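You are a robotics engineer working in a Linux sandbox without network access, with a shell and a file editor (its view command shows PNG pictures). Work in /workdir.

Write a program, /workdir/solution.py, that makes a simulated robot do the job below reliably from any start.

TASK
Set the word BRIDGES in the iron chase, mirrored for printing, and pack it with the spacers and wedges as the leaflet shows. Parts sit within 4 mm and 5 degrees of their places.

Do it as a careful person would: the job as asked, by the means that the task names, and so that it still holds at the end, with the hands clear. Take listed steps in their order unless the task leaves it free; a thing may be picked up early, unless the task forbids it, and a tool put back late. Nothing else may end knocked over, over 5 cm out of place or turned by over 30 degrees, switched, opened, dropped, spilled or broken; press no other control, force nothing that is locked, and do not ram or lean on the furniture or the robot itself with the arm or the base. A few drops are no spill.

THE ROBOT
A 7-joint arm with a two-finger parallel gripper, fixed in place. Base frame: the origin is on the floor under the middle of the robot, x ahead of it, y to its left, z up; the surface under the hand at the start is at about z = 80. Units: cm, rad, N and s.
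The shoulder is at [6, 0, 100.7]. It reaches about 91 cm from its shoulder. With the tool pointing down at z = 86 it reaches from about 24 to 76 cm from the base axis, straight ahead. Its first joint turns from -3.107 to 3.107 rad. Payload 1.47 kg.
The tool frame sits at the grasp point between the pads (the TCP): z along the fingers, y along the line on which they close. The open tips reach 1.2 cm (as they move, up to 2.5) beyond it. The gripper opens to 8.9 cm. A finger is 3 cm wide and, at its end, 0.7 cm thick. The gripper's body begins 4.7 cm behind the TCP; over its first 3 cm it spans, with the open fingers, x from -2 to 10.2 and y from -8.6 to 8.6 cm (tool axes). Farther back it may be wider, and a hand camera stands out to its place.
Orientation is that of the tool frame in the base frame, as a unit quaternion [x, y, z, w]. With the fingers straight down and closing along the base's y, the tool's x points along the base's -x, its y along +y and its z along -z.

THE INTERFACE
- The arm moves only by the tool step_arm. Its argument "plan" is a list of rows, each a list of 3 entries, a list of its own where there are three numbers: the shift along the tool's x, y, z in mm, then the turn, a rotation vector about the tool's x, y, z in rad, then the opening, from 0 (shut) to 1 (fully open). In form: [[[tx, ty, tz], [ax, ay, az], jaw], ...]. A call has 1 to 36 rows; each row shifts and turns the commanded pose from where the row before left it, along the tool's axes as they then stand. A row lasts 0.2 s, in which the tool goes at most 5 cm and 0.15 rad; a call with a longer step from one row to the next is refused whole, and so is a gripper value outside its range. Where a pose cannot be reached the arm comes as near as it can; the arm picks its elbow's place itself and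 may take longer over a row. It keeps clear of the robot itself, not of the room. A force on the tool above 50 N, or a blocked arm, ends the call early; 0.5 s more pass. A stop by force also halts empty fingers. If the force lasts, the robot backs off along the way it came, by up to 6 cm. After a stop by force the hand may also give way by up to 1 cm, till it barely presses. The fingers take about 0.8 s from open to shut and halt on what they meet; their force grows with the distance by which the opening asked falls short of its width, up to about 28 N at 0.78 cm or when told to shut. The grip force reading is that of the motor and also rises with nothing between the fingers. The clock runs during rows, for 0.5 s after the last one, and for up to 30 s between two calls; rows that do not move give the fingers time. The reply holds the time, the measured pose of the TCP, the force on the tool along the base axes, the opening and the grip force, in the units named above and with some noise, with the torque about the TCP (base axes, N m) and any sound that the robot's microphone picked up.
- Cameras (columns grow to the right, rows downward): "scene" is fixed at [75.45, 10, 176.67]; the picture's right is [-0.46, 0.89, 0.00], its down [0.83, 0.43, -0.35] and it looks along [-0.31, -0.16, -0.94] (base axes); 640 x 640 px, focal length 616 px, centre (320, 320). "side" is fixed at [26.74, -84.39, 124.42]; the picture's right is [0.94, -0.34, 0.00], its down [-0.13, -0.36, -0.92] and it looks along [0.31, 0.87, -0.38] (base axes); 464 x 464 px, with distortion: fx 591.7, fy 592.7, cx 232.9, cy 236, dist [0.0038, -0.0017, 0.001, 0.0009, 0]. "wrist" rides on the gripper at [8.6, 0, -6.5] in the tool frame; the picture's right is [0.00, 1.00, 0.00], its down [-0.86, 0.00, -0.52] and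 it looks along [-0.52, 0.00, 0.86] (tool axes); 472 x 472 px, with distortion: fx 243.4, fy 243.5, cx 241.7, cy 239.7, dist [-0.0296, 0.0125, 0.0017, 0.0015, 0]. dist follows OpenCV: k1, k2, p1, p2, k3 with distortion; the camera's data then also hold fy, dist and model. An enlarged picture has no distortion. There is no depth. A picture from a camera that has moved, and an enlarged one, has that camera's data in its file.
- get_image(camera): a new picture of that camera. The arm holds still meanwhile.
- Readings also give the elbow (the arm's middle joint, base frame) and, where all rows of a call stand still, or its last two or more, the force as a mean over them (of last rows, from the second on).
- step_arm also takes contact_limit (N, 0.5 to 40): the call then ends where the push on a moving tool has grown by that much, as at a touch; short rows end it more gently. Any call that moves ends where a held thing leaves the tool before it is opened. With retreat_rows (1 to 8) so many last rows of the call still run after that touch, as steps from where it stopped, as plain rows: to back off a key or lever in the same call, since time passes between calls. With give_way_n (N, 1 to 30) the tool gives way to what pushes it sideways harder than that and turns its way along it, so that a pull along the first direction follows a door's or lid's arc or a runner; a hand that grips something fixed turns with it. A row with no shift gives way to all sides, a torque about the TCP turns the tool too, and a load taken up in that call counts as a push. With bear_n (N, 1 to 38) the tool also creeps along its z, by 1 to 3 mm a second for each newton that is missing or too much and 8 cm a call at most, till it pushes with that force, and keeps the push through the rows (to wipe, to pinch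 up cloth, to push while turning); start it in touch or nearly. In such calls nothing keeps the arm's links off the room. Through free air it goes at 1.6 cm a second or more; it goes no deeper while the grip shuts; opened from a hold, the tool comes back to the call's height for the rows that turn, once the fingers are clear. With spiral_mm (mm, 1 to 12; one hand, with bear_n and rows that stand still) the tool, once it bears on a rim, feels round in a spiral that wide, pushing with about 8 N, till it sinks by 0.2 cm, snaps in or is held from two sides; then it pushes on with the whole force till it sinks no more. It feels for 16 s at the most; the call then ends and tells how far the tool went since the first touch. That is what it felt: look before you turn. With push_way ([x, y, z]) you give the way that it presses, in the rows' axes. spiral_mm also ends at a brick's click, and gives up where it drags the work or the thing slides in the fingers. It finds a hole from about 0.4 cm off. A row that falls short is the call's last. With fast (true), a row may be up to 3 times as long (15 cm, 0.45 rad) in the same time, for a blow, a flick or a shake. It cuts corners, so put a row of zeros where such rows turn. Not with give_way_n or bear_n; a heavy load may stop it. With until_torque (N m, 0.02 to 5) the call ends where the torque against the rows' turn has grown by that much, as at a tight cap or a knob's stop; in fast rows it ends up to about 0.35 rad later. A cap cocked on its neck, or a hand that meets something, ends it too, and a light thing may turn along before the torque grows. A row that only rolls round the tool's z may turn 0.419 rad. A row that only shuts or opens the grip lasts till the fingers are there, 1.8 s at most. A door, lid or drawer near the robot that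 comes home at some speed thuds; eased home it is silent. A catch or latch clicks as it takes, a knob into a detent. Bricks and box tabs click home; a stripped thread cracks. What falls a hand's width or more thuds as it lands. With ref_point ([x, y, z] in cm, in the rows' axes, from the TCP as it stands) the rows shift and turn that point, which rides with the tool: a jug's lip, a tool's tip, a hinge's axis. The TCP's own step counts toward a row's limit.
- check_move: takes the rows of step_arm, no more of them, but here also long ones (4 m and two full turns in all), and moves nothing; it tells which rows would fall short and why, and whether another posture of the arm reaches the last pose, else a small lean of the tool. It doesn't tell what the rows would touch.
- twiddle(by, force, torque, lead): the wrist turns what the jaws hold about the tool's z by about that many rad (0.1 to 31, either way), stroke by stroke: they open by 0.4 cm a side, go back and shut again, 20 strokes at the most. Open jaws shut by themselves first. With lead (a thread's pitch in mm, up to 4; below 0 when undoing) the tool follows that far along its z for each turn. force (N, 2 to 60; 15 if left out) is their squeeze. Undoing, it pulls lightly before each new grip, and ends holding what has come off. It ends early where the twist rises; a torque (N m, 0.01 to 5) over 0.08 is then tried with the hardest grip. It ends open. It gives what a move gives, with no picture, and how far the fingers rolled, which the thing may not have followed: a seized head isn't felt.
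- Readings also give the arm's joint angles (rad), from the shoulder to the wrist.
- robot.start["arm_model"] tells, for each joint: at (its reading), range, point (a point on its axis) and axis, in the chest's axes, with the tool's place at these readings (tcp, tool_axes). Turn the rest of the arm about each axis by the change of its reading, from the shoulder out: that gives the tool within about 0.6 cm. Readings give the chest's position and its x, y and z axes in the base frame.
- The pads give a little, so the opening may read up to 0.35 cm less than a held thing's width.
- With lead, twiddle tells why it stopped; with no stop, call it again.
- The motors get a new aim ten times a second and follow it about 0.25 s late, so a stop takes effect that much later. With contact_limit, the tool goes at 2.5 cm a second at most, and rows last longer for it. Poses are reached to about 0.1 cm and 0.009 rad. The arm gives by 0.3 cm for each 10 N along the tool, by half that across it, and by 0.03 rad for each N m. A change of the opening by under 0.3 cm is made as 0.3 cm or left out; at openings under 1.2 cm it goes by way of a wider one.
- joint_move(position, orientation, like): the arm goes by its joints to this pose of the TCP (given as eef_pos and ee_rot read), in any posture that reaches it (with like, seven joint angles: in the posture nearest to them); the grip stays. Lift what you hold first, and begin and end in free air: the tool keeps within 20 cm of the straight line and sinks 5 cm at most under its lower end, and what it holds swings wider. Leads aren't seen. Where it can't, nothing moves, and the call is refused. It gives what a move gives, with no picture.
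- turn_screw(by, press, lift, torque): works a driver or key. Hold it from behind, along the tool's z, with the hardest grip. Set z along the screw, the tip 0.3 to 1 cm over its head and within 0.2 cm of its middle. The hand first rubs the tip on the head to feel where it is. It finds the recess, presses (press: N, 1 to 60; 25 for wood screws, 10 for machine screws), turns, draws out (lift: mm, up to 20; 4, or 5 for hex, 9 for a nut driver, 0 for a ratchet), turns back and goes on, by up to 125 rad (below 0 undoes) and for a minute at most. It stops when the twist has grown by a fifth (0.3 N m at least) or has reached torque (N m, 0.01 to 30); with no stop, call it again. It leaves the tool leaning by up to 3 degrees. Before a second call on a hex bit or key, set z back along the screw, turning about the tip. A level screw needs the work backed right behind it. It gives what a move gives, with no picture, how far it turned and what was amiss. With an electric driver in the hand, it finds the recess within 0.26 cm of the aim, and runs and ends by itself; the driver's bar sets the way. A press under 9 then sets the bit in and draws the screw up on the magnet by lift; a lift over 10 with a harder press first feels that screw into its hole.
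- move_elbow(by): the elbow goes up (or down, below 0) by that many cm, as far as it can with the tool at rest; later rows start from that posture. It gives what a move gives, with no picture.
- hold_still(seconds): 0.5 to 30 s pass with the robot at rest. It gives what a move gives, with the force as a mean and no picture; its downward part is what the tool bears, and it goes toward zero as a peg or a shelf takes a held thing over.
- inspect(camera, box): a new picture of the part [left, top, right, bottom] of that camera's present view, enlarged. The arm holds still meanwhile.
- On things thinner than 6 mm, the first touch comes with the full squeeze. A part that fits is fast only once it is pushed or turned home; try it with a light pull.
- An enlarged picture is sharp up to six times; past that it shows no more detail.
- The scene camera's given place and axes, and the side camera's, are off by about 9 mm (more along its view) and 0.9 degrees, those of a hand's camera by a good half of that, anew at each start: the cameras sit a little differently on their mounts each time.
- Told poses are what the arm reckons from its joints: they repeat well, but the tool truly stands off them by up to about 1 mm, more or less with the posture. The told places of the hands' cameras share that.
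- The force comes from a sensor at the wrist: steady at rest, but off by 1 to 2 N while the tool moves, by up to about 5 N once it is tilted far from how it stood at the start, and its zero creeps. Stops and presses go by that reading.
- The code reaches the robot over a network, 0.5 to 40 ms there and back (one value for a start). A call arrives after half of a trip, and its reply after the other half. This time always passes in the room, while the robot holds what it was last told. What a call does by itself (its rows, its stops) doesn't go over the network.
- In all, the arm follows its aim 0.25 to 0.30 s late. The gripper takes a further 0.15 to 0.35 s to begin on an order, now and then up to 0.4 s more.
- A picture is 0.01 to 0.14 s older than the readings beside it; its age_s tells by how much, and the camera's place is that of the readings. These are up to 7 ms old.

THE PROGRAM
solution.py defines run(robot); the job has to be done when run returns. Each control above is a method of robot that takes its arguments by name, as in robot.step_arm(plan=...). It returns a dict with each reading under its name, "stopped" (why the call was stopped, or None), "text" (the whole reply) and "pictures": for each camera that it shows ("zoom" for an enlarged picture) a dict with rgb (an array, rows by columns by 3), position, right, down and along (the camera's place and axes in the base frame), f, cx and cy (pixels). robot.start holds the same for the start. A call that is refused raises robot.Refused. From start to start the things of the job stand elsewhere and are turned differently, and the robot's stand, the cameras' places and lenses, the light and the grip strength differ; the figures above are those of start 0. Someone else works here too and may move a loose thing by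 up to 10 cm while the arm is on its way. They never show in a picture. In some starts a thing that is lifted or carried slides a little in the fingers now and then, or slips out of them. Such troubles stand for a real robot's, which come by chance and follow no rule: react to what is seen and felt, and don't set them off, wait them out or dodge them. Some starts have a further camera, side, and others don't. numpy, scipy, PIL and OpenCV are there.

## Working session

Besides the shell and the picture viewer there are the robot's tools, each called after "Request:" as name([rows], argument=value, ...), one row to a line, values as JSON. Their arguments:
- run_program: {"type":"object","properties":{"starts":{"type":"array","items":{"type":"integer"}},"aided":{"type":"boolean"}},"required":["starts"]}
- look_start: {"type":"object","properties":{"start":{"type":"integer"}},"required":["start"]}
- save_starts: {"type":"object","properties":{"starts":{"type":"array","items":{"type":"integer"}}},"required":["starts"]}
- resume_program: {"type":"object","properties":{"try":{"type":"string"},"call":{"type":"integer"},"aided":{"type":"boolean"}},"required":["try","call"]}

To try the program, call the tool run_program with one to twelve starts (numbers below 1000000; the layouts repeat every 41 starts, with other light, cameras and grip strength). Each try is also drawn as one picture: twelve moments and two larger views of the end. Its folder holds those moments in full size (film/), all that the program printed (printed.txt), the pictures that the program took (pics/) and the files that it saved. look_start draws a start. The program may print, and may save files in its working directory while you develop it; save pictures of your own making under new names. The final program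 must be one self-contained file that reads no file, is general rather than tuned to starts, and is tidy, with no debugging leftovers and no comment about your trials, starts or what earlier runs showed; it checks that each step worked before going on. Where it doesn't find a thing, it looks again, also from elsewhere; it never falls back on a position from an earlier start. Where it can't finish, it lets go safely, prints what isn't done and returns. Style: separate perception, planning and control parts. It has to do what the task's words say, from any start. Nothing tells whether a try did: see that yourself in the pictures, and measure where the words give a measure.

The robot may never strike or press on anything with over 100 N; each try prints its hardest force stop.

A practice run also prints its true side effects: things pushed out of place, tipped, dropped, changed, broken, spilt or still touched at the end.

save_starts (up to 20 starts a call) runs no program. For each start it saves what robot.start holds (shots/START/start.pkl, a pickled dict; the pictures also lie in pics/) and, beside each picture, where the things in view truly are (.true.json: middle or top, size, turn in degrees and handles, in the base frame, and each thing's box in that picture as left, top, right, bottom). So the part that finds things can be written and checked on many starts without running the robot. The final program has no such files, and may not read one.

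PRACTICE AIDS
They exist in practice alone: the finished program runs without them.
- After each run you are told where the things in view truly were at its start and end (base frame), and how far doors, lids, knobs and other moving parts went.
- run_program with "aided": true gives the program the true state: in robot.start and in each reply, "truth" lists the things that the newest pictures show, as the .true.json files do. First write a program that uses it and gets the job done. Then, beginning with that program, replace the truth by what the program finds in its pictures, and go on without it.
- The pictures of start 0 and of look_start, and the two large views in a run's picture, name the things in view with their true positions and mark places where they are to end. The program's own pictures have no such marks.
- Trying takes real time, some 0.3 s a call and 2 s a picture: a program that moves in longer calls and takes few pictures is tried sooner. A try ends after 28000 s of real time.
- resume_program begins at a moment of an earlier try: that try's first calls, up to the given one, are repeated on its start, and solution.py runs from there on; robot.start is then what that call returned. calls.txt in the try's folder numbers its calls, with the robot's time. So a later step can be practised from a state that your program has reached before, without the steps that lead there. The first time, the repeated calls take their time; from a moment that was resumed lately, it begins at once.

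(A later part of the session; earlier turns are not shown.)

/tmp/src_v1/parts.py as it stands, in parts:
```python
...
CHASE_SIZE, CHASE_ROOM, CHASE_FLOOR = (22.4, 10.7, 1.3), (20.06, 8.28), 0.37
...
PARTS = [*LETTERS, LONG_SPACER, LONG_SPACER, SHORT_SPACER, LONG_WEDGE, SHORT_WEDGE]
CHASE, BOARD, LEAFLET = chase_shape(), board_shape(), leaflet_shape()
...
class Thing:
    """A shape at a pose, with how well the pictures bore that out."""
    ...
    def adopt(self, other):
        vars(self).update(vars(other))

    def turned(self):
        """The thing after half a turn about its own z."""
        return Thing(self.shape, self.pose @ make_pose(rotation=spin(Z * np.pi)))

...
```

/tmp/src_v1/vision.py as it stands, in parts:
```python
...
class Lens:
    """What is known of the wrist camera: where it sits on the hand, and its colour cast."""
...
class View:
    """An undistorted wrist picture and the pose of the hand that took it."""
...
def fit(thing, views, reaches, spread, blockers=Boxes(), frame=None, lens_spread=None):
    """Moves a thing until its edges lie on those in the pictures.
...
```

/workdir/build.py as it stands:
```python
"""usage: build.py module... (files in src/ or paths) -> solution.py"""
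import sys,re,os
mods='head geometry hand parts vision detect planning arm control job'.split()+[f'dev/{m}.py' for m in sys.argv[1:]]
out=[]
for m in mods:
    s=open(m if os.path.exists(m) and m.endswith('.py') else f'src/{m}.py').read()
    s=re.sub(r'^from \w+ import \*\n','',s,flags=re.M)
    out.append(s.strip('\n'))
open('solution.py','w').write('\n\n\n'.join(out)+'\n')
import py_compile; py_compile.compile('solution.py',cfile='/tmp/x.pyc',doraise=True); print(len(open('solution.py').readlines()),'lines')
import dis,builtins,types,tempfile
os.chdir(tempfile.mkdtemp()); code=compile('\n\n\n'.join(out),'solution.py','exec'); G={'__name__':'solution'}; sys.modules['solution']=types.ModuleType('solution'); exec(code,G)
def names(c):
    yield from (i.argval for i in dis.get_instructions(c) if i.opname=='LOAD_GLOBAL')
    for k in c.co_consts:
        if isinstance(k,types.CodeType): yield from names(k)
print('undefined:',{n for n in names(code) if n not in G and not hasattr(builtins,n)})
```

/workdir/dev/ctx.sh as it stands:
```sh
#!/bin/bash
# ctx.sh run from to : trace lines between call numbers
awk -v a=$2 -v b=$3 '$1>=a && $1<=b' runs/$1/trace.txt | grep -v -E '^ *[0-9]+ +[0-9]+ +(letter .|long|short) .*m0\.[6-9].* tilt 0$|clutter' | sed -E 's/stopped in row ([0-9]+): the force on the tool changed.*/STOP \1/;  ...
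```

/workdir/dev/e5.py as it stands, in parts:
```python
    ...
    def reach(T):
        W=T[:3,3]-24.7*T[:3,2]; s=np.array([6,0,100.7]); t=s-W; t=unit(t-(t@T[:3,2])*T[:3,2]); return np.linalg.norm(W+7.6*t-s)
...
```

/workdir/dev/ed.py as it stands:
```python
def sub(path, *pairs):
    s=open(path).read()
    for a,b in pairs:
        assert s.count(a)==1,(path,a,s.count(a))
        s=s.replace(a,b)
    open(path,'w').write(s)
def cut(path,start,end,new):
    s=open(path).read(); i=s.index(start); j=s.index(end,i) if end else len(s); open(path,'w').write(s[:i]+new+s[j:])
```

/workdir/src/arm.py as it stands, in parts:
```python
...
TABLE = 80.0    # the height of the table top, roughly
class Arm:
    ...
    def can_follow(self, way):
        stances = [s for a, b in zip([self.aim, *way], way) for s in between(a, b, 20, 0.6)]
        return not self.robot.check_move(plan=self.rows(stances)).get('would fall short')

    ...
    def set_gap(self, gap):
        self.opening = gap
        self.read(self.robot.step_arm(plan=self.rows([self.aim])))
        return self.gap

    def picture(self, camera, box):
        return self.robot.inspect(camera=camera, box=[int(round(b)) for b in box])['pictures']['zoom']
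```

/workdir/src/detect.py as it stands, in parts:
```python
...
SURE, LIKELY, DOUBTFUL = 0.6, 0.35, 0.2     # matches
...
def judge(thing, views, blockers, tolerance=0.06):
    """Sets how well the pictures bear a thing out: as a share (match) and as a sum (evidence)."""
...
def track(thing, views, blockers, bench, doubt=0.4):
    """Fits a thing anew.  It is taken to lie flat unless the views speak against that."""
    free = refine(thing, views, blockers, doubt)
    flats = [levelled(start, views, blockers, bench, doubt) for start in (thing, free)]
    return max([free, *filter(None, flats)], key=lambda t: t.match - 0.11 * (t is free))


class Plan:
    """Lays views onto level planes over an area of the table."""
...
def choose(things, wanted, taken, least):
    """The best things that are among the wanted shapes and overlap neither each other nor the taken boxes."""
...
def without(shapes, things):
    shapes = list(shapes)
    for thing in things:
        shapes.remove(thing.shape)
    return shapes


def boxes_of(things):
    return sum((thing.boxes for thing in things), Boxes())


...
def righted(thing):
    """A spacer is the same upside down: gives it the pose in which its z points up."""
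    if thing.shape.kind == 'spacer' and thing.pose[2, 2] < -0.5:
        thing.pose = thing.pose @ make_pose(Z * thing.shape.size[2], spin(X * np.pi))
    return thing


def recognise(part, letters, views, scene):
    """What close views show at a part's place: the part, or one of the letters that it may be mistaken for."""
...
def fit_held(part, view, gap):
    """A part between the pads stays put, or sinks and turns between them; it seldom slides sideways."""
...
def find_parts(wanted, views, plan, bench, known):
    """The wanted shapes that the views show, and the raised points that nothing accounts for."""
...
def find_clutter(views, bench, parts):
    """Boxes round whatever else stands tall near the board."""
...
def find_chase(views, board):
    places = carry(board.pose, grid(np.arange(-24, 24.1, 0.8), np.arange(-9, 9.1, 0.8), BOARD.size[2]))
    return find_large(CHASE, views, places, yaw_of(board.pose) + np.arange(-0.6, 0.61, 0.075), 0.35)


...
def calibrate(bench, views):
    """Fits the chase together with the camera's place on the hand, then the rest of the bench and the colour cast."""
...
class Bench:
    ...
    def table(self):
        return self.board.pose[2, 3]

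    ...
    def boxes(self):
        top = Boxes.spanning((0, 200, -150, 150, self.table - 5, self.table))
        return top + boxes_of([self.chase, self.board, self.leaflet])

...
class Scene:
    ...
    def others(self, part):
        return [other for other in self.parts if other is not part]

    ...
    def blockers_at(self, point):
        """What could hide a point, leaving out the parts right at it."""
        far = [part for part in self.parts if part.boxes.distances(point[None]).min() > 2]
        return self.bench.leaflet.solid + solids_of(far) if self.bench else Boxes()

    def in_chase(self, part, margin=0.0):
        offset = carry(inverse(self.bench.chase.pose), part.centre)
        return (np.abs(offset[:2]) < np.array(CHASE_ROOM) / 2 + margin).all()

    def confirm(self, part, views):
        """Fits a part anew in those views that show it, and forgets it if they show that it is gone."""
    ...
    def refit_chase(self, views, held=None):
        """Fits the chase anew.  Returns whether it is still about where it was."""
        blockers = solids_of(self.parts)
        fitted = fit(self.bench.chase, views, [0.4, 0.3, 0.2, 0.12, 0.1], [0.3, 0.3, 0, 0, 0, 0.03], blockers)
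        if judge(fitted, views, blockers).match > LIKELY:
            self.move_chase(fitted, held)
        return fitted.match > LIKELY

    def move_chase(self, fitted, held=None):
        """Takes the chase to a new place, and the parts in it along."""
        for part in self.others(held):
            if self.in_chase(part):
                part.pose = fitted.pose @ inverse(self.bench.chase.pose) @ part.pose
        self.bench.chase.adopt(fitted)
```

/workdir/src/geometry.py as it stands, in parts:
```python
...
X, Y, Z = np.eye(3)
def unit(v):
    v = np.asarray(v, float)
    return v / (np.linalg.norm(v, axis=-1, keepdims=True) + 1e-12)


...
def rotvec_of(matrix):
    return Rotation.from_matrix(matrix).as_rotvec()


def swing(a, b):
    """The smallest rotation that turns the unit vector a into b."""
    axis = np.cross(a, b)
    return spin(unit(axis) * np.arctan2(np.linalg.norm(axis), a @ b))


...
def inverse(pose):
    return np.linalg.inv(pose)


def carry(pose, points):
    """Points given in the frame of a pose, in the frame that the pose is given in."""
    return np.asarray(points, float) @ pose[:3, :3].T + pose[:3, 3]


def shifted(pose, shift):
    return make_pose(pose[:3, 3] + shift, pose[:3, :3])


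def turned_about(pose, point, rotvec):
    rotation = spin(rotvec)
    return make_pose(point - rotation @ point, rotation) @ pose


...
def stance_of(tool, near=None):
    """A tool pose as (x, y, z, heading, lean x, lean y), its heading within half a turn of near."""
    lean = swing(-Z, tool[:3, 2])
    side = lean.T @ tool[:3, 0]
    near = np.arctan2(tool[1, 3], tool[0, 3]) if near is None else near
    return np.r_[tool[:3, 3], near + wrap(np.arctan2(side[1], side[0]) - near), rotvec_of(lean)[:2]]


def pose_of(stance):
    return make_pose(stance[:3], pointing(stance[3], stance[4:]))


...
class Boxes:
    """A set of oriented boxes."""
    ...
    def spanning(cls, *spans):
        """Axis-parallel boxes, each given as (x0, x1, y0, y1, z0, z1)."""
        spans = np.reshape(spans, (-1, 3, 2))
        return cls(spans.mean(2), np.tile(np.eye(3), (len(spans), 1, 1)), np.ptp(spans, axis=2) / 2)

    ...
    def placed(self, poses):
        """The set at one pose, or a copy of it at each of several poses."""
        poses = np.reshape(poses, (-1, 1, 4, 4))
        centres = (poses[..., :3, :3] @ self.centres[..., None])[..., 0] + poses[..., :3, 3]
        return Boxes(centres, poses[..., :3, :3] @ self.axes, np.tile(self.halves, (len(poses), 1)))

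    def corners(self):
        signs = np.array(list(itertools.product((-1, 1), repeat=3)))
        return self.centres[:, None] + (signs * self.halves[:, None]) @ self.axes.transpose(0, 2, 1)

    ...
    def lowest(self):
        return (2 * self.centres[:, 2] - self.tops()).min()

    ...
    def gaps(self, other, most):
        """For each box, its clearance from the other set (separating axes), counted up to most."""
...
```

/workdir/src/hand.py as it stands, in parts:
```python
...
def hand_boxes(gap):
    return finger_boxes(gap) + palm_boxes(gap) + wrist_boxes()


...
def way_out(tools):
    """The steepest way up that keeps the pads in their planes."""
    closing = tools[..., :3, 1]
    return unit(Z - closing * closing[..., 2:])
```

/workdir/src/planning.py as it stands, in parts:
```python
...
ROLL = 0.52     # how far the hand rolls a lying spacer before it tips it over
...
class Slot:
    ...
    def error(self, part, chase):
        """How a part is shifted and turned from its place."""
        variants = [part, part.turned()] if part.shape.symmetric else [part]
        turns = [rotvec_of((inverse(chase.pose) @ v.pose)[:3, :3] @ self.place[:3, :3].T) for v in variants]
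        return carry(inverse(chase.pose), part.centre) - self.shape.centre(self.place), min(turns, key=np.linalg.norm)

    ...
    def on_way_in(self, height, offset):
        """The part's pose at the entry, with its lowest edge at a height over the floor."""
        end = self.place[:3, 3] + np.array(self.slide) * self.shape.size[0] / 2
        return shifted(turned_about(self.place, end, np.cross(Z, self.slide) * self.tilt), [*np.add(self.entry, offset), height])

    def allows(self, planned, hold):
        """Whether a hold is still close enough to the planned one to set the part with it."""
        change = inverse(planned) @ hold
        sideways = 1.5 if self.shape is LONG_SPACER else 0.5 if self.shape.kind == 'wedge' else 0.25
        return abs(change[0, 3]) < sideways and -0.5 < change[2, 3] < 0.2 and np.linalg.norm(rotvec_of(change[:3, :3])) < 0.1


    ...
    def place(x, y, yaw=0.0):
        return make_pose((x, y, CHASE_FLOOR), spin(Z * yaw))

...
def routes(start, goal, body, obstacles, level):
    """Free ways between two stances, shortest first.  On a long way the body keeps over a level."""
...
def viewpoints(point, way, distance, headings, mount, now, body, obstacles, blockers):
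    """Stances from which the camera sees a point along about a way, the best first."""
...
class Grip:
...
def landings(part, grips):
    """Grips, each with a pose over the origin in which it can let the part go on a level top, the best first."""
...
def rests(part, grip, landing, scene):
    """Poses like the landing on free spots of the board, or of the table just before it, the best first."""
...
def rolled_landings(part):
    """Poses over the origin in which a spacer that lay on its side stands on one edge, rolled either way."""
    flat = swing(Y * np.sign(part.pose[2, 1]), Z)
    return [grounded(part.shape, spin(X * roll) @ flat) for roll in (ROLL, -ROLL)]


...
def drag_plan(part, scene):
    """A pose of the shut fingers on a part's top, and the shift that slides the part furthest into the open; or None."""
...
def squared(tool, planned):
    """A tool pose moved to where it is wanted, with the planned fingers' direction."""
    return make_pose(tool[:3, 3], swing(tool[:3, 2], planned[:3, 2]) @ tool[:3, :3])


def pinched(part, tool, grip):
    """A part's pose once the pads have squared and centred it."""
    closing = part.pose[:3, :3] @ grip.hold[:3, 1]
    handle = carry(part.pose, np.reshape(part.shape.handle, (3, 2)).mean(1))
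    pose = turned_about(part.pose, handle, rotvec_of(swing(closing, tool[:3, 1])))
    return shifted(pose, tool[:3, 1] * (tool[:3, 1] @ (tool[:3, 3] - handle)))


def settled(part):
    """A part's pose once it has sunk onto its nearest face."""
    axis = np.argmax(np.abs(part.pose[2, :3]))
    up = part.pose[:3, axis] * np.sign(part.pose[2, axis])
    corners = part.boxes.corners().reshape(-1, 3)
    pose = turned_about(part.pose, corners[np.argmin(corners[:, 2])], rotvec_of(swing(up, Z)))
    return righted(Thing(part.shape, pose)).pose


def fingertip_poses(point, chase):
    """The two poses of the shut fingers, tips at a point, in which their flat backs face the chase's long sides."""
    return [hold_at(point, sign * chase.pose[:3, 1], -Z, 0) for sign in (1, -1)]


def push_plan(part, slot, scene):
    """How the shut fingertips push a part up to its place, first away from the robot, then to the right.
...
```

Create /workdir/src/control.py:
```python
from arm import *
class Setback(Exception):
    """A step did not work; the job goes on after a new look at the thing that is in doubt."""

    def __init__(self, reason, doubted=None):
        super().__init__(reason)
        self.doubted = doubted


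class Mover:
    """Takes the hand, and the part in it, round the things of the scene."""

    def __init__(self, arm, scene):
        self.arm, self.scene = arm, scene
        self.part = self.grip = None

    def body(self):
        hand = hand_boxes(self.arm.gap)
        return hand + self.part.shape.boxes.placed(inverse(self.grip.hold)) if self.part else hand

    def follow(self, way, **how):
        """Returns whether the way was free; a part that is no longer in the fingers is a setback."""
        arrived = self.arm.follow(way, **how)
        if self.part:
            self.part.pose = self.arm.tool @ inverse(self.grip.hold)
            if not arrived:
                self.arm.set_gap(0)
            if self.arm.gap < self.grip.width - 0.45:
                lost, self.part = self.part, None
                self.scene.parts.remove(lost)
                raise Setback(f'the {lost.shape.name} slipped out', lost)
        return arrived

    def go(self, tool, **how):
        return self.follow([stance_of(tool, self.arm.aim[3])], **how)

    def ease_to(self, tool, limit):
        """Goes to a pose unless it touches something; after a touch it tries once more, slowly."""
        return any(self.go(tool, step=step, limit=limit) for step in (0.3, 0.08))

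    def shift(self, by, **how):
        return self.follow([self.arm.aim + np.r_[by, 0, 0, 0]], **how)

    def rise(self, height):
        """Goes up along the pads."""
        way = way_out(self.arm.tool)
        return self.shift(way * height / way[2], step=1.2)

    def feel(self, way, distance, limit, beyond=0.5):
        """Goes along a way till a touch that is expected after a distance.  Returns how far it went."""
        start = self.arm.tool[:3, 3]

        def left():
            return distance - way @ (self.arm.tool[:3, 3] - start)

        if distance > 0.7:
            self.shift(way * (distance - 0.5), step=0.25, limit=limit + 2)
        for _ in range(3):
            if self.shift(way * (left() + beyond), step=0.06, limit=limit) or left() < 0.22:
                break
        return distance - left()

    def travel(self, goal, then=()):
        """Goes to a stance by a free route, if there is one from whose end the stances in then are in reach."""
        bench = self.scene.bench
        level = (bench.chase.pose[2, 3] if bench else TABLE) + (3.3 if self.part else 5)
        ways = routes(self.arm.aim, goal, self.body(), self.scene.obstacles(self.part), level)
        for way in itertools.islice(ways, 3):
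            if self.arm.can_follow([*way, *then]):
                if not self.follow(way, step=3.0 if self.part else 4.5):
                    raise Setback(f'the arm was stopped: {self.arm.reply["stopped"]}')
                return True
        return False

    def unwind(self):
        """Takes the arm's plain posture, high over the near part of the table."""
        hub = np.array([40, 0, TABLE + 36, 0, 0, 0])
        if self.travel(hub):
            self.arm.unwind(hub)

    def get_ready(self):
        """Shuts the fingers, which frees the camera's view, and goes up to the plain posture."""
        self.arm.opening = 0
        self.shift(Z * max(TABLE + 34 - self.arm.aim[2], 0))
        self.unwind()


class Scout:
    """Takes the wrist camera about and has the scene brought up to date."""

    def __init__(self, mover):
        self.mover, self.arm, self.scene = mover, mover.arm, mover.scene
        self.lens = Lens(self.arm.robot.start['pictures']['wrist'], self.arm.tool)
        self.chance = np.random.default_rng(0)

    def snap(self, point, radius):
        """A view of the surroundings of a point from where the hand is."""
        local = carry(inverse(self.arm.tool @ self.lens.mount), point)
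        half = np.clip(radius / local[2] * self.lens.focal, 45, self.lens.size.min() / 2)
        middle = np.clip(local[:2] / local[2] * self.lens.focal + self.lens.centre, half, self.lens.size - half)
        return View(self.arm.picture('wrist', [*(middle - half), *(middle + half)]), self.arm.tool, self.arm.gap, self.lens)

    def aim_at(self, point, way, distance, headings=None, over=None):
        """Brings the camera to where it sees a point along about a way, with the hand over a height."""
        if headings is None:
            headings = [self.arm.aim[3], *np.radians([-135, -90, -45, 0, 45, 90, 135])]
        obstacles = self.scene.obstacles()
        if over:
            obstacles += Boxes.spanning((-100, 200, -150, 150, 0, over - 1.5))
        stances = viewpoints(point, way, distance, headings, self.lens.mount, self.arm.aim, self.mover.body(), obstacles,
                             self.scene.blockers_at(point))
        return any(self.mover.travel(stance) for stance in itertools.islice(stances, 0, 24, 4))

    def look(self, point, ways, distance, radius, **how):
        return [self.snap(point, radius) for way in ways if self.aim_at(point, way, distance, **how)]

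    def find_bench(self):
        """Finds the board, the chase and the leaflet from high up, and fits the camera's place on the hand."""
        self.scene.clutter = Boxes.spanning((25, 200, -150, 150, 0, TABLE + 24))
        views = []
        for x, ys in ((58, (-22, 0, 22)), (48, (40, 0, -40)), (68, (-30, 0, 30))):
            for y in ys:
                views += self.look(np.array([x, y, TABLE]), [-Z], 42, np.inf, headings=[0.0], over=TABLE + 30)
            bench = find_bench(views, TABLE) if views else None
            if bench and min(thing.match for thing in vars(bench).values()) > LIKELY:
                break
        else:
            raise Setback('the board with the chase was not found')
        self.scene.bench, self.scene.clutter, middle = bench, Boxes(), bench.chase.centre
        for heading, way, distance in ((90, (0.1, 0, -1), 30), (90, (0.2, -0.55, -1), 21), (90, (0.1, 0.25, -1), 21),
                                       (0, (0.5, 0, -1), 22), (0, (0.05, 0, -1), 22), (-90, (0.1, -0.25, -1), 21),
                                       (-90, (0.2, 0.55, -1), 21), (-90, (0.1, 0, -1), 30)):
            views += self.look(middle, [way], distance, 13.5, headings=[np.radians(heading)], over=bench.table + 8)
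        calibrate(bench, views)
        if bench.chase.match < LIKELY:
            raise Setback('the chase could not be measured')

    def survey(self, middle, half_size, spacing, distance):
        """Looks an area over for the parts that are not known; while none is, also for other things that stand tall."""
        scene, views, wide = self.scene, [], []
        xs, ys = (np.linspace(-half, half, int(np.ceil(2 * half / spacing - 0.4)) + 1) for half in half_size)
        headings, over = ([0.0], 29) if distance > 30 else (None, 10)
        for k, y in enumerate(ys if self.arm.aim[1] < middle[1] else ys[::-1]):
            for x in xs[::-1 if k % 2 else 1]:
                point = np.array([middle[0] + x, middle[1] + y, scene.bench.chase.pose[2, 3]])
                if self.aim_at(point, -Z, distance, headings, scene.bench.table + over):
                    views.append(self.snap(point, 0.55 * distance))
                    wide += [] if scene.parts else [self.snap(point, np.inf)]
        if views:
            for part in [part for part in scene.parts if not scene.in_chase(part)]:
                scene.confirm(part, views)
            plan = Plan(views, middle, np.array(half_size) + 0.3 * distance, scene.bench.table, scene.bench.leaflet.solid)
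            found, litter = find_parts(without(PARTS, scene.parts), views, plan, scene.bench, scene.parts)
            scene.parts += found
            if wide:
                scene.litter, scene.clutter = litter, find_clutter(wide, scene.bench, scene.parts)

    def survey_all(self):
        shift = self.chance.uniform(-4, 4, 3) if self.scene.parts else 0
        self.survey(self.scene.bench.chase.centre + shift, (14, 40), 15, 38)

    def search_round(self, point):
        self.survey(point + self.chance.uniform(-1.5, 1.5, 3), (8, 8), 9, 27)

    def close_views(self, part):
        """Views of a part from either side; a letter that is not upright is seen from before and behind."""
        out = unit(part.centre * [1, 1, 0])
        side = 0.4 * np.cross(Z, out)
        ways = [0.35 * out + side - Z, 0.1 * out - side - Z]
        if part.shape.kind == 'letter' and part.pose[2, 2] < 0.5:
            face = unit(part.pose[:3, 2 if part.pose[2, 2] > -0.5 else 0] * [1, 1, 0])
            ways = [0.8 * face - Z, -0.8 * face - Z, 0.4 * np.cross(Z, face) - Z]
        return self.look(part.centre, ways, 17 + part.shape.radius, 5.5 + 0.7 * part.shape.radius)

    def examine(self, part, open_shapes):
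        """Looks closely at a part and its neighbours.  It may turn out to be another of the open shapes, or gone."""
        scene, views = self.scene, self.close_views(part)
        if not views:
            raise Setback(f'there is no view of the {part.shape.name}')
        best = recognise(part, [shape for shape in open_shapes if shape.kind == 'letter'], views, scene)
        if best.match < LIKELY:
            scene.parts.remove(part)
            raise Setback(f'the {part.shape.name} is not where it was', part)
        for other in scene.others(part):
            if other.shape is best.shape is not part.shape:
                other.shape = part.shape
        part.adopt(best)
        for other in scene.others(part):
            if other.boxes.gaps(part.boxes, 4).min() < 4 and not scene.in_chase(other):
                scene.confirm(other, views)
        return views

    def check_forme(self, slots):
        """Looks at the chase and at all that is in it, and into the slots of parts that are not known."""
        scene, bench, side = self.scene, self.scene.bench, np.sign(self.arm.aim[3])
        ways = [(0.5, -0.25 * side, -1), (0.03, 0.25 * side, -1)]
        views = self.look(bench.chase.centre + 1.5 * Z, ways, 21, 14)
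        if not scene.refit_chase(views):
            wide = self.look(bench.chase.centre, ways, 38, np.inf, over=bench.table + 29)
            found = find_chase(wide, bench.board) if wide else None
            if not found or found.match < LIKELY:
                raise Setback('the chase is not to be seen')
            scene.move_chase(Thing(CHASE, shifted(found.pose, Z * (bench.chase.pose[2, 3] - found.pose[2, 3]))))
            views = self.look(bench.chase.centre + 1.5 * Z, ways, 21, 14)
            scene.refit_chase(views)
        for part in [part for part in scene.parts if scene.in_chase(part, 1)]:
            scene.confirm(part, views)
        for slot in slots:
            if slot.shape in without(PARTS, scene.parts):
                guess = track(Thing(slot.shape, bench.chase.pose @ slot.place), views, scene.blockers(), bench, 1)
                scene.parts += choose([guess], [slot.shape], boxes_of(scene.parts), 0.5)

    def check_hold(self):
        """Looks at the part in the fingers and at what lies under it.  Returns the view."""
        part, grip = self.mover.part, self.mover.grip
        view = self.snap(part.centre, np.inf if part.shape.radius > 3 or self.scene.in_chase(part, 3) else 6)
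        part.adopt(fit_held(part, view, self.arm.gap))
        grip.hold = inverse(part.pose) @ self.arm.tool
        return view


class Handler:
    """Takes, puts, turns over and pushes the parts."""

    def __init__(self, mover, scout):
        self.mover, self.scout, self.arm, self.scene = mover, scout, mover.arm, mover.scene

    def pick(self, part, grips, views):
        """Lifts a part with the first of the grips that the arm can reach.  Returns False if there is none."""
        mover, arm, name = self.mover, self.arm, part.shape.name
        for grip in itertools.islice(grips, 6):
            pose = (part.turned() if grip.turned else part).pose
            tool = pose @ grip.hold
            back = way_out(tool) * (3 + np.ptp(part.boxes.corners()[..., 2]) / 4)
            if mover.travel(stance_of(shifted(tool, back)), [stance_of(tool)]):
                break
        else:
            return False
        part.pose = pose
        arm.set_gap(grip.opening)
        view, blockers = self.scout.snap(part.centre, 4 + part.shape.radius), self.scene.blockers(part)
        part.adopt(track(part, [*views, view], blockers, self.scene.bench))
        if judge(Thing(part.shape, part.pose), [view], blockers, 0.1).match < DOUBTFUL:
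            self.scene.parts.remove(part)
            raise Setback(f'the {name} is no longer there', part)
        if np.linalg.norm((part.pose @ grip.hold - tool)[:3, 3]) < 0.5:
            tool = squared(part.pose @ grip.hold, tool)
        mover.go(shifted(tool, back))
        if not mover.ease_to(tool, 4):
            raise Setback(f'the fingers met something beside the {name}', part)
        if not -0.45 < arm.set_gap(0) - grip.width < 0.3:
            arm.set_gap(grip.opening)
            raise Setback(f'the fingers did not close on the {name} as they should', part)
        mover.part, mover.grip = part, Grip(inverse(pinched(part, arm.tool, grip)) @ arm.tool, grip.width, grip.opening)
        mover.shift(3 * Z, step=1.0)
        return True

    def let_go(self, play):
        self.mover.part = None
        self.arm.set_gap(self.mover.grip.width + play)
        self.mover.rise(3.2)

    def touch_down(self, landings):
        """Takes the part in the fingers to a free spot and lowers it in one of the landings.  Returns whether it could."""
        mover, part, grip = self.mover, self.mover.part, self.mover.grip
        poses = (pose for landing in landings for pose in itertools.islice(rests(part, grip, landing, self.scene), 0, 24, 6))
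        for pose in itertools.islice(poses, 16):
            if mover.travel(stance_of(shifted(pose @ grip.hold, 2.5 * Z)), [stance_of(pose @ grip.hold)]):
                mover.feel(-Z, 2.5, 2)
                return True
        return False

    def put_down(self):
        """Puts the part in the fingers on a free spot, or else on what is under it."""
        part = self.mover.part
        self.scout.check_hold()
        if not self.touch_down(landing for _, landing in landings(part, [self.mover.grip])):
            self.mover.feel(-Z, part.boxes.lowest() - self.scene.bench.table, 2)
        part.pose = settled(part)
        self.let_go(1.2)

    def roll_over(self):
        """Sets the lying spacer in the fingers on one edge and tips it upright with the upper finger."""
        mover, part = self.mover, self.mover.part
        mover.grip.opening = mover.grip.width + 0.3
        if not self.touch_down(rolled_landings(part)):
            return self.put_down()
        way = -unit(self.arm.tool[:3, 2] * [1, 1, 0])
        mover.part = None
        self.arm.set_gap(mover.grip.opening)
        mover.follow([self.arm.aim + np.r_[way * ahead + Z * up, 0, 0, 0] for ahead, up in ((0.5, 0.28), (1.5, 0.4))], step=0.1)
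        mover.shift(2.5 * Z, step=0.5)
        part.pose = settled(part, np.cross(Z, way) * (np.pi / 2 - ROLL))

    def free_hand(self):
        self.mover.rise(3)
        if self.mover.part:
            self.put_down()

    def set_in(self, slot):
        """Takes the part in the fingers into the chase, up against its neighbour, and lets it go."""
        mover, part, grip, chase = self.mover, self.mover.part, self.mover.grip, self.scene.bench.chase

        def tool_at(height, offset=(0, 0)):
            return chase.pose @ slot.on_way_in(height, offset) @ grip.hold

        if not mover.travel(stance_of(tool_at(3.0))):
            raise Setback(f'there is no way to the place of the {slot.name}')
        planned = grip.hold
        if not self.scene.refit_chase([self.scout.check_hold()], part):
            raise Setback('the chase is not where it was', chase)
        if not slot.allows(planned, grip.hold):
            raise Setback(f'the {slot.name} has slid in the fingers')
        across = np.cross(Z, slot.slide)[:2] if np.any(slot.slide) else Y[:2]
        for offset in (0, 0.2, -0.2):
            mover.go(tool_at(3.0, offset * across))
            if mover.ease_to(tool_at(slot.dip, offset * across), 2.5):
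                break
            mover.shift(Z * 0.8)
        else:
            raise Setback(f'something is in the way of the {slot.name}', chase)
        if np.any(slot.slide):
            way = chase.pose[:3, :3] @ slot.slide
            mover.feel(way, -np.dot(slot.entry, slot.slide[:2]), 1.3, slot.overrun)
            if slot.tilt:
                end = part.pose[:3, 3] + way * slot.shape.size[0] / 2
                level = turned_about(pose_of(self.arm.aim), end, np.cross(way, Z) * slot.tilt)
                mover.go(level, step=0.1, turn=0.01, limit=3)
                mover.shift(-0.1 * way, step=0.05, limit=2)
        if not slot.drop:
            mover.feel(-Z, part.pose[2, 3] - chase.pose[2, 3] - CHASE_FLOOR, 2)
        part.pose = shifted(part.pose, -Z * slot.drop)
        self.let_go(0.5)

    def fingertips_over(self, tools, height):
        """Brings the shut fingers over one of some poses, and returns that one."""
        self.arm.set_gap(0)
        for tool in sorted(tools, key=lambda tool: abs(stance_of(tool)[3] - self.arm.aim[3])):
            if self.mover.travel(stance_of(shifted(tool, height * Z))):
                return tool
        raise Setback('there is no way for the fingertips')

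    def snug(self, part, slot):
        """Presses a wedge down, or pushes another part up to its place.  Returns False if the fingers don't fit."""
        mover, chase = self.mover, self.scene.bench.chase
        if slot.shape.kind == 'wedge':
            proud = max(slot.error(part, chase)[0][2], 0)
            self.fingertips_over(fingertip_poses(carry(part.pose, Z * part.shape.size[2]), chase), 1)
            part.pose = shifted(part.pose, -Z * np.clip(mover.feel(-Z, 1 + proud, 6) - 1, 0, proud))
            mover.rise(2.5)
            return True
        plan = push_plan(part, slot, self.scene)
        if plan:
            spot, way, run_up, distance = plan
            if not mover.ease_to(self.fingertips_over(fingertip_poses(spot, chase), 2.2), 3):
                raise Setback(f'the fingers met something beside the {part.shape.name}', chase)
            gone = mover.feel(way, run_up + distance, 1.2, 0.35)
            part.pose = shifted(part.pose, way * np.clip(gone - run_up, 0, max(distance, 0)))
            mover.follow([self.arm.aim + np.r_[-0.5 * way + Z * rise, 0, 0, 0] for rise in (0, 2.5)], step=1.2)
        return bool(plan)

    def drag(self, part):
        """Slides a part that cannot be gripped into the open, with the fingertips bearing on its top."""
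        plan = drag_plan(part, self.scene)
        if not plan:
            raise Setback(f'the {part.shape.name} cannot be taken', part)
        tool, shift = plan
        self.fingertips_over([tool], 1.5)
        self.mover.feel(-Z, 1.5, 2, 1.5)
        self.mover.shift(shift, step=0.12, bear=3)
        self.mover.rise(3)
        part.pose = shifted(part.pose, shift)
```

```text
Existing file was successfully overwritten at /workdir/src/control.py
```

```bash
cd /workdir && python3 - <<'EOF'
import sys; sys.path.insert(0,'dev')
from ed import *
cut('src/planning.py','def settled(','def fingertip_poses(','''def settled(part, roll=np.zeros(3)):
    """A part's pose once it has rolled over its lowest edge and sunk onto its nearest face."""
    corners = part.boxes.corners().reshape(-1, 3)
    pivot = corners[np.argmin(corners[:, 2])]
    pose = turned_about(part.pose, pivot, roll)
    axis = np.argmax(np.abs(pose[2, :3]))
    pose = turned_about(pose, pivot, rotvec_of(swing(pose[:3, axis] * np.sign(pose[2, axis]), Z)))
    return righted(Thing(part.shape, pose)).pose


''')
EOF
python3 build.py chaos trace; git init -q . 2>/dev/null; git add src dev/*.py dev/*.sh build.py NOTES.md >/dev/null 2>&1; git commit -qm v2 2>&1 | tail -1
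```

```text
2206 lines
undefined: set()
bash: line 108: git: command not found
```

Request:
run_program(starts=[1,3,4,5,8,9], aided=true)

```text
start 1: the program ran to its end; ended at 1425 s after 1100 calls; force stops 0; side effects: none; picture: runs/015_start1/film.png
truly, at the start (base frame, cm): long spacer middle [55.6, -17.8, 82.3], turned -90.0 degrees; letter b block middle [43.1, 35.8, 82.7], turned -107.0 degrees; letter r block middle [55.8, 36.3, 82.7], turned -126.0 degrees; letter i block middle [50.3, 23.1, 82.7], turned 47.0 degrees; letter d block middle [38.1, 43.1, 81.2], turned 3.0 degrees; letter g block middle [40.3, 24.5, 82.7], turned 86.0 degrees; letter e block middle [63.8, 31.1, 81.2], turned 3.0 degrees; letter s block middle [60.4, -22.4, 81.2], turned -164.0 degrees; short spacer middle [40.2, -22.7, 82.3], turned -14.0 degrees; long spacer middle [50.9, -17.8, 82.3], turned -90.0 degrees; short wedge middle [42.5, 13.4, 83.4], turned -90.0 degrees; long wedge middle [42.5, 0.9, 83.4], turned -90.0 degrees; booklet middle [55.0, -41.0, 80.3], turned -97.0 degrees; booklet middle [55.0, -41.0, 80.1], turned -86.0 degrees; staple strip middle [71.0, -29.0, 80.3], turned 90.0 degrees; staple strip middle [74.0, -29.0, 80.3], turned 90.0 degrees
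truly, at the end (base frame, cm): long spacer middle [55.8, 5.9, 82.7], turned -90.0 degrees; letter b block middle [53.1, -2.8, 83.1], turned -90.0 degrees; letter r block middle [53.1, -0.1, 83.1], turned -90.0 degrees; letter i block middle [53.0, 1.9, 83.1], turned 90.0 degrees; letter d block middle [53.1, 3.9, 83.1], turned -90.0 degrees; letter g block middle [53.1, 6.8, 83.1], turned -90.0 degrees; letter e block middle [53.1, 9.3, 83.1], turned -90.0 degrees; letter s block middle [53.1, 11.6, 83.1], turned -90.0 degrees; short spacer middle [52.0, 13.5, 82.7], turned -180.0 degrees; long spacer middle [50.9, -17.8, 82.3], turned -90.0 degrees; short wedge middle [46.0, 23.4, 83.4], turned 0.0 degrees; long wedge middle [42.5, 0.9, 83.4], turned -90.0 degrees; iron chase middle [52.3, 5.9, 82.1], turned -90.0 degrees; typesetting board middle [49.1, 5.9, 80.7], turned -90.0 degrees; printing forme leaflet middle [69.4, 4.5, 93.3], turned -90.0 degrees
truly, parts that move: label printer print key slides from 0 (shut) to 3 (open) mm: -0 at the start, -0 to -0 on the way, -0 at the end; eyelet press lever turns from 0 (shut) to 48 (open) degrees: -0 at the start, -0 to -0 on the way, -0 at the end; embossing press lever turns from 0 (shut) to 48 (open) degrees: -0 at the start, -0 to -0 on the way, -0 at the end; label printer delete key slides from 0 (shut) to 3 (open) mm: -0 at the start, -0 to -0 on the way, -0 at the end
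Looking again: the long spacer slipped out.
chaos long spacer
Looking again: the long spacer slipped out.
chaos letter B
Looking again: the letter B slipped out.
chaos short wedge
Looking again: the short wedge slipped out.
Looking again: the short wedge slipped out.
chaos short spacer
Looking again: the short spacer slipped out.
Not in place: short spacer, near spacer, long wedge, short wedge.
calls 1100 t 1425.5 cpu 102

start 3: the program ran to its end; ended at 716 s after 704 calls; force stops 0; side effects: none; picture: runs/015_start3/film.png
truly, at the start (base frame, cm): long spacer middle [70.6, -37.8, 82.3], turned -90.0 degrees; letter b block middle [57.1, 14.0, 82.7], turned -115.0 degrees; letter r block middle [77.9, 10.6, 81.2], turned -10.0 degrees; letter i block middle [67.1, 5.9, 82.7], turned -25.0 degrees; letter d block middle [62.3, 24.0, 81.3], turned -34.0 degrees; letter g block middle [59.6, 2.9, 82.7], turned -87.0 degrees; letter e block middle [63.0, 17.5, 82.7], turned -179.0 degrees; letter s block middle [62.2, -45.1, 82.7], turned -95.0 degrees; short spacer middle [54.8, -44.1, 82.3], turned 174.0 degrees; long spacer middle [56.4, -34.1, 82.3], turned -173.0 degrees; short wedge middle [57.5, -6.6, 83.4], turned -90.0 degrees; long wedge middle [57.5, -19.1, 83.4], turned -90.0 degrees; typesetting board middle [64.1, -14.1, 80.7], turned -90.0 degrees; iron chase middle [67.3, -14.1, 82.1], turned -90.0 degrees; printing forme leaflet middle [84.4, -15.5, 93.3], turned -90.0 degrees
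truly, at the end (base frame, cm): long spacer middle [50.2, -18.4, 80.8], turned -91.0 degrees; letter b block middle [57.1, 14.0, 82.7], turned -115.0 degrees; letter r block middle [77.9, 10.6, 81.2], turned -10.0 degrees; letter i block middle [67.1, 5.9, 82.7], turned -25.0 degrees; letter d block middle [62.3, 24.0, 81.3], turned -34.0 degrees; letter g block middle [59.6, 2.9, 82.7], turned -87.0 degrees; letter e block middle [63.0, 17.5, 82.7], turned -179.0 degrees; letter s block middle [62.2, -45.1, 82.7], turned -95.0 degrees; short spacer middle [54.8, -44.1, 82.3], turned 174.0 degrees; long spacer middle [56.4, -34.1, 82.3], turned -173.0 degrees; short wedge middle [57.5, -6.6, 83.4], turned -90.0 degrees; long wedge middle [57.5, -19.1, 83.4], turned -90.0 degrees; typesetting board middle [64.1, -14.1, 80.7], turned -90.0 degrees; iron chase middle [67.3, -14.1, 82.1], turned -90.0 degrees
truly, parts that move: label printer print key slides from 0 (shut) to 3 (open) mm: -0 at the start, -0 to -0 on the way, -0 at the end; blue mailer left side turns from 90 (shut) to 0 (open) degrees: 0 at the start, 0 to 0 on the way, 0 at the end
Looking again: the long spacer is no longer there.
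Looking again: the long spacer is no longer there.
Looking again: the long spacer is no longer there.
Looking again: the long spacer is no longer there.
Looking again: the long spacer is no longer there.
Looking again: the long spacer is no longer there.
Looking again: the long spacer is no longer there.
Looking again: the long spacer is no longer there.
Looking again: the long spacer is no longer there.
Looking again: the long spacer is no longer there.
Looking again: the long spacer is no longer there.
Looking again: the long spacer is no longer there.
Looking again: the long spacer is no longer there.
Looking again: the long spacer is no longer there.
Looking again: the long spacer is no longer there.
Not in place: far spacer, letter B, letter R, letter I, letter D, letter G, letter E, letter S, short spacer, near spacer, long wedge, short wedge.
calls 704 t 716.4 cpu 125

start 4: the program ran to its end; ended at 1242 s after 965 calls; force stops 0; side effects: none; picture: runs/015_start4/film.png
truly, at the start (base frame, cm): long spacer middle [60.6, -32.8, 82.3], turned -90.0 degrees; letter b block middle [49.6, 14.4, 82.7], turned -86.0 degrees; letter r block middle [60.6, 21.9, 82.7], turned 1.0 degrees; letter i block middle [53.6, 9.8, 82.7], turned 38.0 degrees; letter d block middle [48.0, 27.4, 81.2], turned 89.0 degrees; letter g block middle [49.6, 7.9, 82.7], turned -87.0 degrees; letter e block middle [67.7, 16.1, 81.2], turned 4.0 degrees; letter s block middle [65.4, -38.6, 81.9], turned 98.0 degrees; short spacer middle [48.3, -26.6, 82.3], turned 100.0 degrees; long spacer middle [55.9, -32.8, 82.3], turned -90.0 degrees; short wedge middle [47.5, -1.6, 83.4], turned -90.0 degrees; long wedge middle [47.5, -14.1, 83.4], turned -90.0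 degrees; typesetting board middle [54.1, -9.1, 80.7], turned -90.0 degrees; iron chase middle [57.3, -9.1, 82.1], turned -90.0 degrees; printing forme leaflet middle [74.4, -10.5, 93.3], turned -90.0 degrees
truly, at the end (base frame, cm): long spacer middle [55.4, -9.1, 82.7], turned 91.0 degrees; letter b block middle [58.1, -17.8, 83.1], turned -90.0 degrees; letter r block middle [58.1, -15.1, 83.1], turned -90.0 degrees; letter i block middle [58.1, -13.1, 83.1], turned 90.0 degrees; letter d block middle [58.1, -11.1, 83.1], turned -90.0 degrees; letter g block middle [58.1, -8.2, 83.1], turned -90.0 degrees; letter e block middle [58.1, -5.7, 83.1], turned -90.0 degrees; letter s block middle [58.1, -3.4, 83.1], turned 90.0 degrees; short spacer middle [58.1, -1.5, 82.7], turned -180.0 degrees; long spacer middle [60.8, -9.1, 82.7], turned -90.0 degrees; short wedge middle [58.0, 0.1, 83.8], turned 180.0 degrees; long wedge middle [54.0, -9.1, 83.8], turned -90.0 degrees; typesetting board middle [54.1, -9.1, 80.7], turned -90.0 degrees; iron chase middle [57.3, -9.1, 82.1], turned -90.0 degrees; printing forme leaflet middle [74.4, -10.5, 93.3], turned -90.0 degrees; loan card middle [58.0, 30.0, 80.1], turned -180.0 degrees
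truly, parts that move: label printer print key slides from 0 (shut) to 3 (open) mm: -0 at the start, -0 to -0 on the way, -0 at the end; embossing press lever turns from 0 (shut) to 48 (open) degrees: -0 at the start, -0 to -0 on the way, -0 at the end
chaos long spacer
Looking again: the long spacer slipped out.
chaos letter D
Looking again: the letter D slipped out.
chaos short spacer
Looking again: the short spacer slipped out.
chaos long spacer
Looking again: the long spacer slipped out.
BRIDGES is set and packed.
calls 965 t 1241.8 cpu 123

start 5: the program ran to its end; ended at 1336 s after 1031 calls; force stops 0; side effects: none; picture: runs/015_start5/film.png
truly, at the start (base frame, cm): long spacer middle [60.6, -32.8, 82.3], turned -90.0 degrees; letter b block middle [45.1, 16.3, 82.7], turned 175.0 degrees; letter r block middle [62.2, 23.7, 82.7], turned 57.0 degrees; letter i block middle [56.6, 11.2, 82.7], turned 8.0 degrees; letter d block middle [49.7, 24.0, 82.7], turned 146.0 degrees; letter g block middle [46.9, 10.6, 82.7], turned -134.0 degrees; letter e block middle [58.6, 14.4, 82.7], turned -90.0 degrees; letter s block middle [48.7, -41.5, 82.7], turned -46.0 degrees; short spacer middle [45.8, -31.3, 82.3], turned -166.0 degrees; long spacer middle [55.9, -32.8, 82.3], turned -90.0 degrees; short wedge middle [47.5, -1.6, 83.4], turned -90.0 degrees; long wedge middle [47.5, -14.1, 83.4], turned -90.0 degrees; typesetting board middle [54.1, -9.1, 80.7], turned -90.0 degrees; iron chase middle [57.3, -9.1, 82.1], turned -90.0 degrees; printing forme leaflet middle [74.4, -10.5, 93.3], turned -90.0 degrees
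truly, at the end (base frame, cm): long spacer middle [60.8, -9.1, 82.7], turned -90.0 degrees; letter b block middle [58.1, -17.8, 83.1], turned -90.0 degrees; letter r block middle [58.1, -15.1, 83.1], turned -90.0 degrees; letter i block middle [58.0, -13.1, 83.1], turned -90.0 degrees; letter d block middle [58.1, -11.1, 83.1], turned -90.0 degrees; letter g block middle [58.1, -8.2, 83.1], turned -90.0 degrees; letter e block middle [58.1, -5.7, 83.1], turned -90.0 degrees; letter s block middle [58.1, -3.4, 83.1], turned -90.0 degrees; short spacer middle [47.0, 0.9, 82.3], turned -90.0 degrees; long spacer middle [55.9, -32.8, 82.3], turned -90.0 degrees; short wedge middle [51.2, 8.7, 82.2], turned -24.0 degrees; long wedge middle [47.5, -14.1, 83.4], turned -90.0 degrees; typesetting board middle [54.1, -9.1, 80.7], turned -90.0 degrees; iron chase middle [57.3, -9.1, 82.1], turned -90.0 degrees; printing forme leaflet middle [74.4, -10.5, 93.3], turned -90.0 degrees; loan card middle [58.0, 30.0, 80.1], turned -180.0 degrees
truly, parts that move: label printer print key slides from 0 (shut) to 3 (open) mm: -0 at the start, -0 to -0 on the way, -0 at the end
chaos letter B
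Looking again: the letter B slipped out.
chaos short spacer
Looking again: the short spacer slipped out.
chaos short wedge
Looking again: the short wedge slipped out.
chaos short spacer
Looking again: the short spacer slipped out.
Looking again: there is no way to the place of the short spacer.
Not in place: short spacer, near spacer, long wedge, short wedge.
calls 1031 t 1335.6 cpu 108

start 8: the program ran to its end; ended at 1404 s after 1080 calls; force stops 0; side effects: none; picture: runs/015_start8/film.png
truly, at the start (base frame, cm): long spacer middle [70.6, -32.8, 82.3], turned -90.0 degrees; letter b block middle [55.8, 13.1, 82.7], turned -27.0 degrees; letter r block middle [78.4, 18.0, 81.2], turned -91.0 degrees; letter i block middle [62.9, 8.8, 82.7], turned -112.0 degrees; letter d block middle [59.6, 28.1, 81.2], turned 90.0 degrees; letter g block middle [60.9, 20.9, 82.7], turned 63.0 degrees; letter e block middle [69.5, 13.2, 82.7], turned -118.0 degrees; letter s block middle [58.3, -46.0, 81.2], turned -102.0 degrees; short spacer middle [57.6, -35.8, 82.3], turned -24.0 degrees; long spacer middle [65.9, -32.8, 82.3], turned -90.0 degrees; short wedge middle [57.5, -1.6, 83.4], turned -90.0 degrees; long wedge middle [57.5, -14.1, 83.4], turned -90.0 degrees; loan card middle [68.0, 30.0, 80.1], turned -180.0 degrees; ink pad middle [72.0, 43.0, 80.8], turned -90.0 degrees; lease middle [45.0, 63.0, 80.0], its own corners [[55.5, 77.9, 80.0], [34.5, 77.9, 80.0], [34.5, 48.2, 80.0], [55.5, 48.2, 80.0]], 100% lying open
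truly, at the end (base frame, cm): long spacer middle [50.4, -29.5, 80.6], turned -97.0 degrees; letter b block middle [68.1, -17.8, 83.1], turned -90.0 degrees; letter r block middle [68.1, -15.1, 83.1], turned -90.0 degrees; letter i block middle [68.1, -13.1, 83.1], turned -90.0 degrees; letter d block middle [68.1, -11.1, 83.1], turned -90.0 degrees; letter g block middle [68.1, -8.2, 83.1], turned -90.0 degrees; letter e block middle [68.1, -5.7, 83.1], turned -90.0 degrees; letter s block middle [68.0, -3.4, 83.1], turned -90.0 degrees; short spacer middle [67.0, -1.5, 82.7], turned 0.0 degrees; long spacer middle [70.8, -9.0, 82.7], turned -90.0 degrees; short wedge middle [57.1, 5.9, 83.4], turned 150.0 degrees; long wedge middle [57.5, -14.1, 83.4], turned -90.0 degrees; typesetting board middle [64.1, -9.1, 80.7], turned -90.0 degrees; iron chase middle [67.3, -9.1, 82.1], turned -90.0 degrees
truly, parts that move: label printer print key slides from 0 (shut) to 3 (open) mm: -0 at the start, -0 to -0 on the way, -0 at the end; embossing press lever turns from 0 (shut) to 48 (open) degrees: -0 at the start, -0 to -0 on the way, -0 at the end
chaos long spacer
Looking again: the long spacer slipped out.
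chaos letter B
Looking again: the letter B slipped out.
chaos short spacer
Looking again: the short spacer slipped out.
chaos short spacer
Looking again: the short spacer slipped out.
Looking again: the short spacer cannot be taken.
Looking again: the short spacer cannot be taken.
Not in place: short spacer, near spacer, long wedge, short wedge.
calls 1080 t 1403.7 cpu 127

start 9: the program ran to its end; ended at 861 s after 807 calls; force stops 0; side effects: none; picture: runs/015_start9/film.png
truly, at the start (base frame, cm): long spacer middle [65.6, -22.8, 82.3], turned -90.0 degrees; letter b block middle [50.3, 25.9, 82.7], turned 93.0 degrees; letter r block middle [74.4, 26.2, 81.2], turned -67.0 degrees; letter i block middle [63.9, 17.0, 82.7], turned 81.0 degrees; letter d block middle [47.4, 32.4, 81.9], turned 50.0 degrees; letter g block middle [50.9, 21.8, 82.7], turned 106.0 degrees; letter e block middle [56.3, 27.3, 82.7], turned -68.0 degrees; letter s block middle [55.2, -25.6, 82.7], turned 82.0 degrees; short spacer middle [47.7, -33.4, 80.6], turned -95.0 degrees; long spacer middle [60.9, -22.8, 82.3], turned -90.0 degrees; short wedge middle [52.5, 8.4, 83.4], turned -90.0 degrees; long wedge middle [52.5, -4.1, 83.4], turned -90.0 degrees; typesetting board middle [59.1, 0.9, 80.7], turned -90.0 degrees; iron chase middle [62.3, 0.9, 82.1], turned -90.0 degrees
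truly, at the end (base frame, cm): long spacer middle [65.8, 1.0, 82.7], turned -90.0 degrees; letter b block middle [54.7, 16.0, 82.7], turned -137.0 degrees; letter r block middle [74.4, 26.2, 81.2], turned -67.0 degrees; letter i block middle [63.9, 17.0, 82.7], turned 81.0 degrees; letter d block middle [47.4, 32.4, 81.9], turned 50.0 degrees; letter g block middle [50.9, 21.8, 82.7], turned 106.0 degrees; letter e block middle [56.3, 27.3, 82.7], turned -68.0 degrees; letter s block middle [55.2, -25.6, 82.7], turned 82.0 degrees; short spacer middle [47.7, -33.4, 80.6], turned -95.0 degrees; long spacer middle [60.9, -22.8, 82.3], turned -90.0 degrees; short wedge middle [52.5, 8.4, 83.4], turned -90.0 degrees; long wedge middle [52.5, -4.1, 83.4], turned -90.0 degrees; typesetting board middle [59.1, 0.9, 80.7], turned -90.0 degrees; iron chase middle [62.3, 0.9, 82.1], turned -90.0 degrees; printing forme leaflet middle [79.4, -0.5, 93.3], turned -90.0 degrees
truly, parts that move: label printer print key slides from 0 (shut) to 3 (open) mm: -0 at the start, -0 to -0 on the way, -0 at the end; embossing press lever turns from 0 (shut) to 48 (open) degrees: -0 at the start, -0 to -0 on the way, -0 at the end
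chaos long spacer
Looking again: the long spacer slipped out.
chaos letter B
Looking again: the letter B slipped out.
Looking again: the short spacer cannot be taken.
Looking again: the short spacer cannot be taken.
Looking again: the short spacer cannot be taken.
Looking again: the short spacer cannot be taken.
Looking again: the short spacer cannot be taken.
Looking again: the short spacer cannot be taken.
Looking again: the short spacer cannot be taken.
Looking again: the short spacer cannot be taken.
Looking again: the short spacer cannot be taken.
Looking again: the short spacer cannot be taken.
Looking again: the short spacer cannot be taken.
Looking again: the short spacer cannot be taken.
Looking again: the short spacer cannot be taken.
Looking again: the short spacer cannot be taken.
Looking again: the short spacer cannot be taken.
Not in place: letter B, letter R, letter I, letter D, letter G, letter E, letter S, short spacer, near spacer, long wedge, short wedge.
calls 807 t 861.2 cpu 163
```

```bash
cd /workdir && cp -r src /tmp/src_v2; grep -E 'advance|SETBACK|CHAOS|set_aside|put_down|roll_over|drag' runs/015_start3/trace.txt | sed -E 's/ +/ /g' | head -12; dev/ctx.sh 015_start3 100 185 190 | head -50
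```

```text
 101 87 advance far spacer long spacer
 107 117 set_aside long spacer far spacer
 115 130 put_down
 126 152 advance far spacer long spacer
 136 164 SETBACK the long spacer is no longer there
 164 186 advance far spacer long spacer
 174 200 SETBACK the long spacer is no longer there
 202 222 advance far spacer long spacer
 212 235 SETBACK the long spacer is no longer there
 240 257 advance far spacer long spacer
 250 273 SETBACK the long spacer is no longer there
 278 294 advance far spacer long spacer
 101 87 advance far spacer long spacer
 101 87 examine long spacer
 107 117 long spacer [ 71.2 -37.08 82.5 ] yaw 90 tilt 0 m0.76/21 true-off [0.6 0.72 0.2 ] yaw -90.0 tilt 0 2 views
 107 117 pick long spacer
 107 117 False
 107 117 set_aside long spacer far spacer
 107 117 pick long spacer
 107 117 False
 107 117 pick long spacer
 113 128 > 13r lim 4 at [71.21, -35.05, 85.2] F [-0.2, 0.0, -0.2] gap 2.48 
 115 130 gap 1.31 open 2.5 stance [ 71.2 -35.05 88.15 -1.57 -0.65 -0. ] q [ 0.1 1.1 -0.9 1.1 0.2 0.9 1.2]
 115 130 put_down
 116 130 held [-0. 0. 0.] [ 0. -0. -0.] long spacer [ 71.19 -37.05 85.47] yaw 90 tilt 0 m0.02/-5 true-off [-0.01 0.65 0.17] yaw -91.0 tilt 0
 119 137 > 9r lim 4 at [50.19, -15.57, 84.34] F [-0.1, -0.1, -0.2] gap 1.31 
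 120 140 > 20r lim 2 at [50.19, -15.7, 83.74] F [0.2, 0.1, 0.1] gap 1.31 STOP 13
 126 152 joint_move [-0. -0.4 0. 1.9 -0. 1.7 -0. ]
 126 152 advance far spacer long spacer
 126 152 examine long spacer
 132 159 long spacer [ 50.76 -17.8 81.08] yaw 89 tilt 0 m0.78/19 true-off [0.56 0.6 0.28] yaw -91.0 tilt 0 2 views
 132 159 pick long spacer
 136 164 SETBACK the long spacer is no longer there
 136 164 recover
 137 166 survey
 164 186 long wedge [ 56.89 -18.44 83.63] yaw 90 tilt 0 m0.50/10 true-off [-0.61 0.66 0.23] yaw -90.0 tilt 0
 164 186 long spacer [ 55.81 -33.44 82.48] yaw 7 tilt 0 m0.59/12 true-off [-0.59 0.66 0.18] yaw -173.0 tilt 0
 164 186 advance far spacer long spacer
 164 186 examine long spacer
 170 196 long spacer [ 50.1 -17.55 81.07] yaw 89 tilt 0 m0.79/19 true-off [-0.1 0.85 0.27] yaw -91.0 tilt 0 2 views
 170 196 pick long spacer
 174 200 SETBACK the long spacer is no longer there
 174 200 recover
 175 201 survey
```

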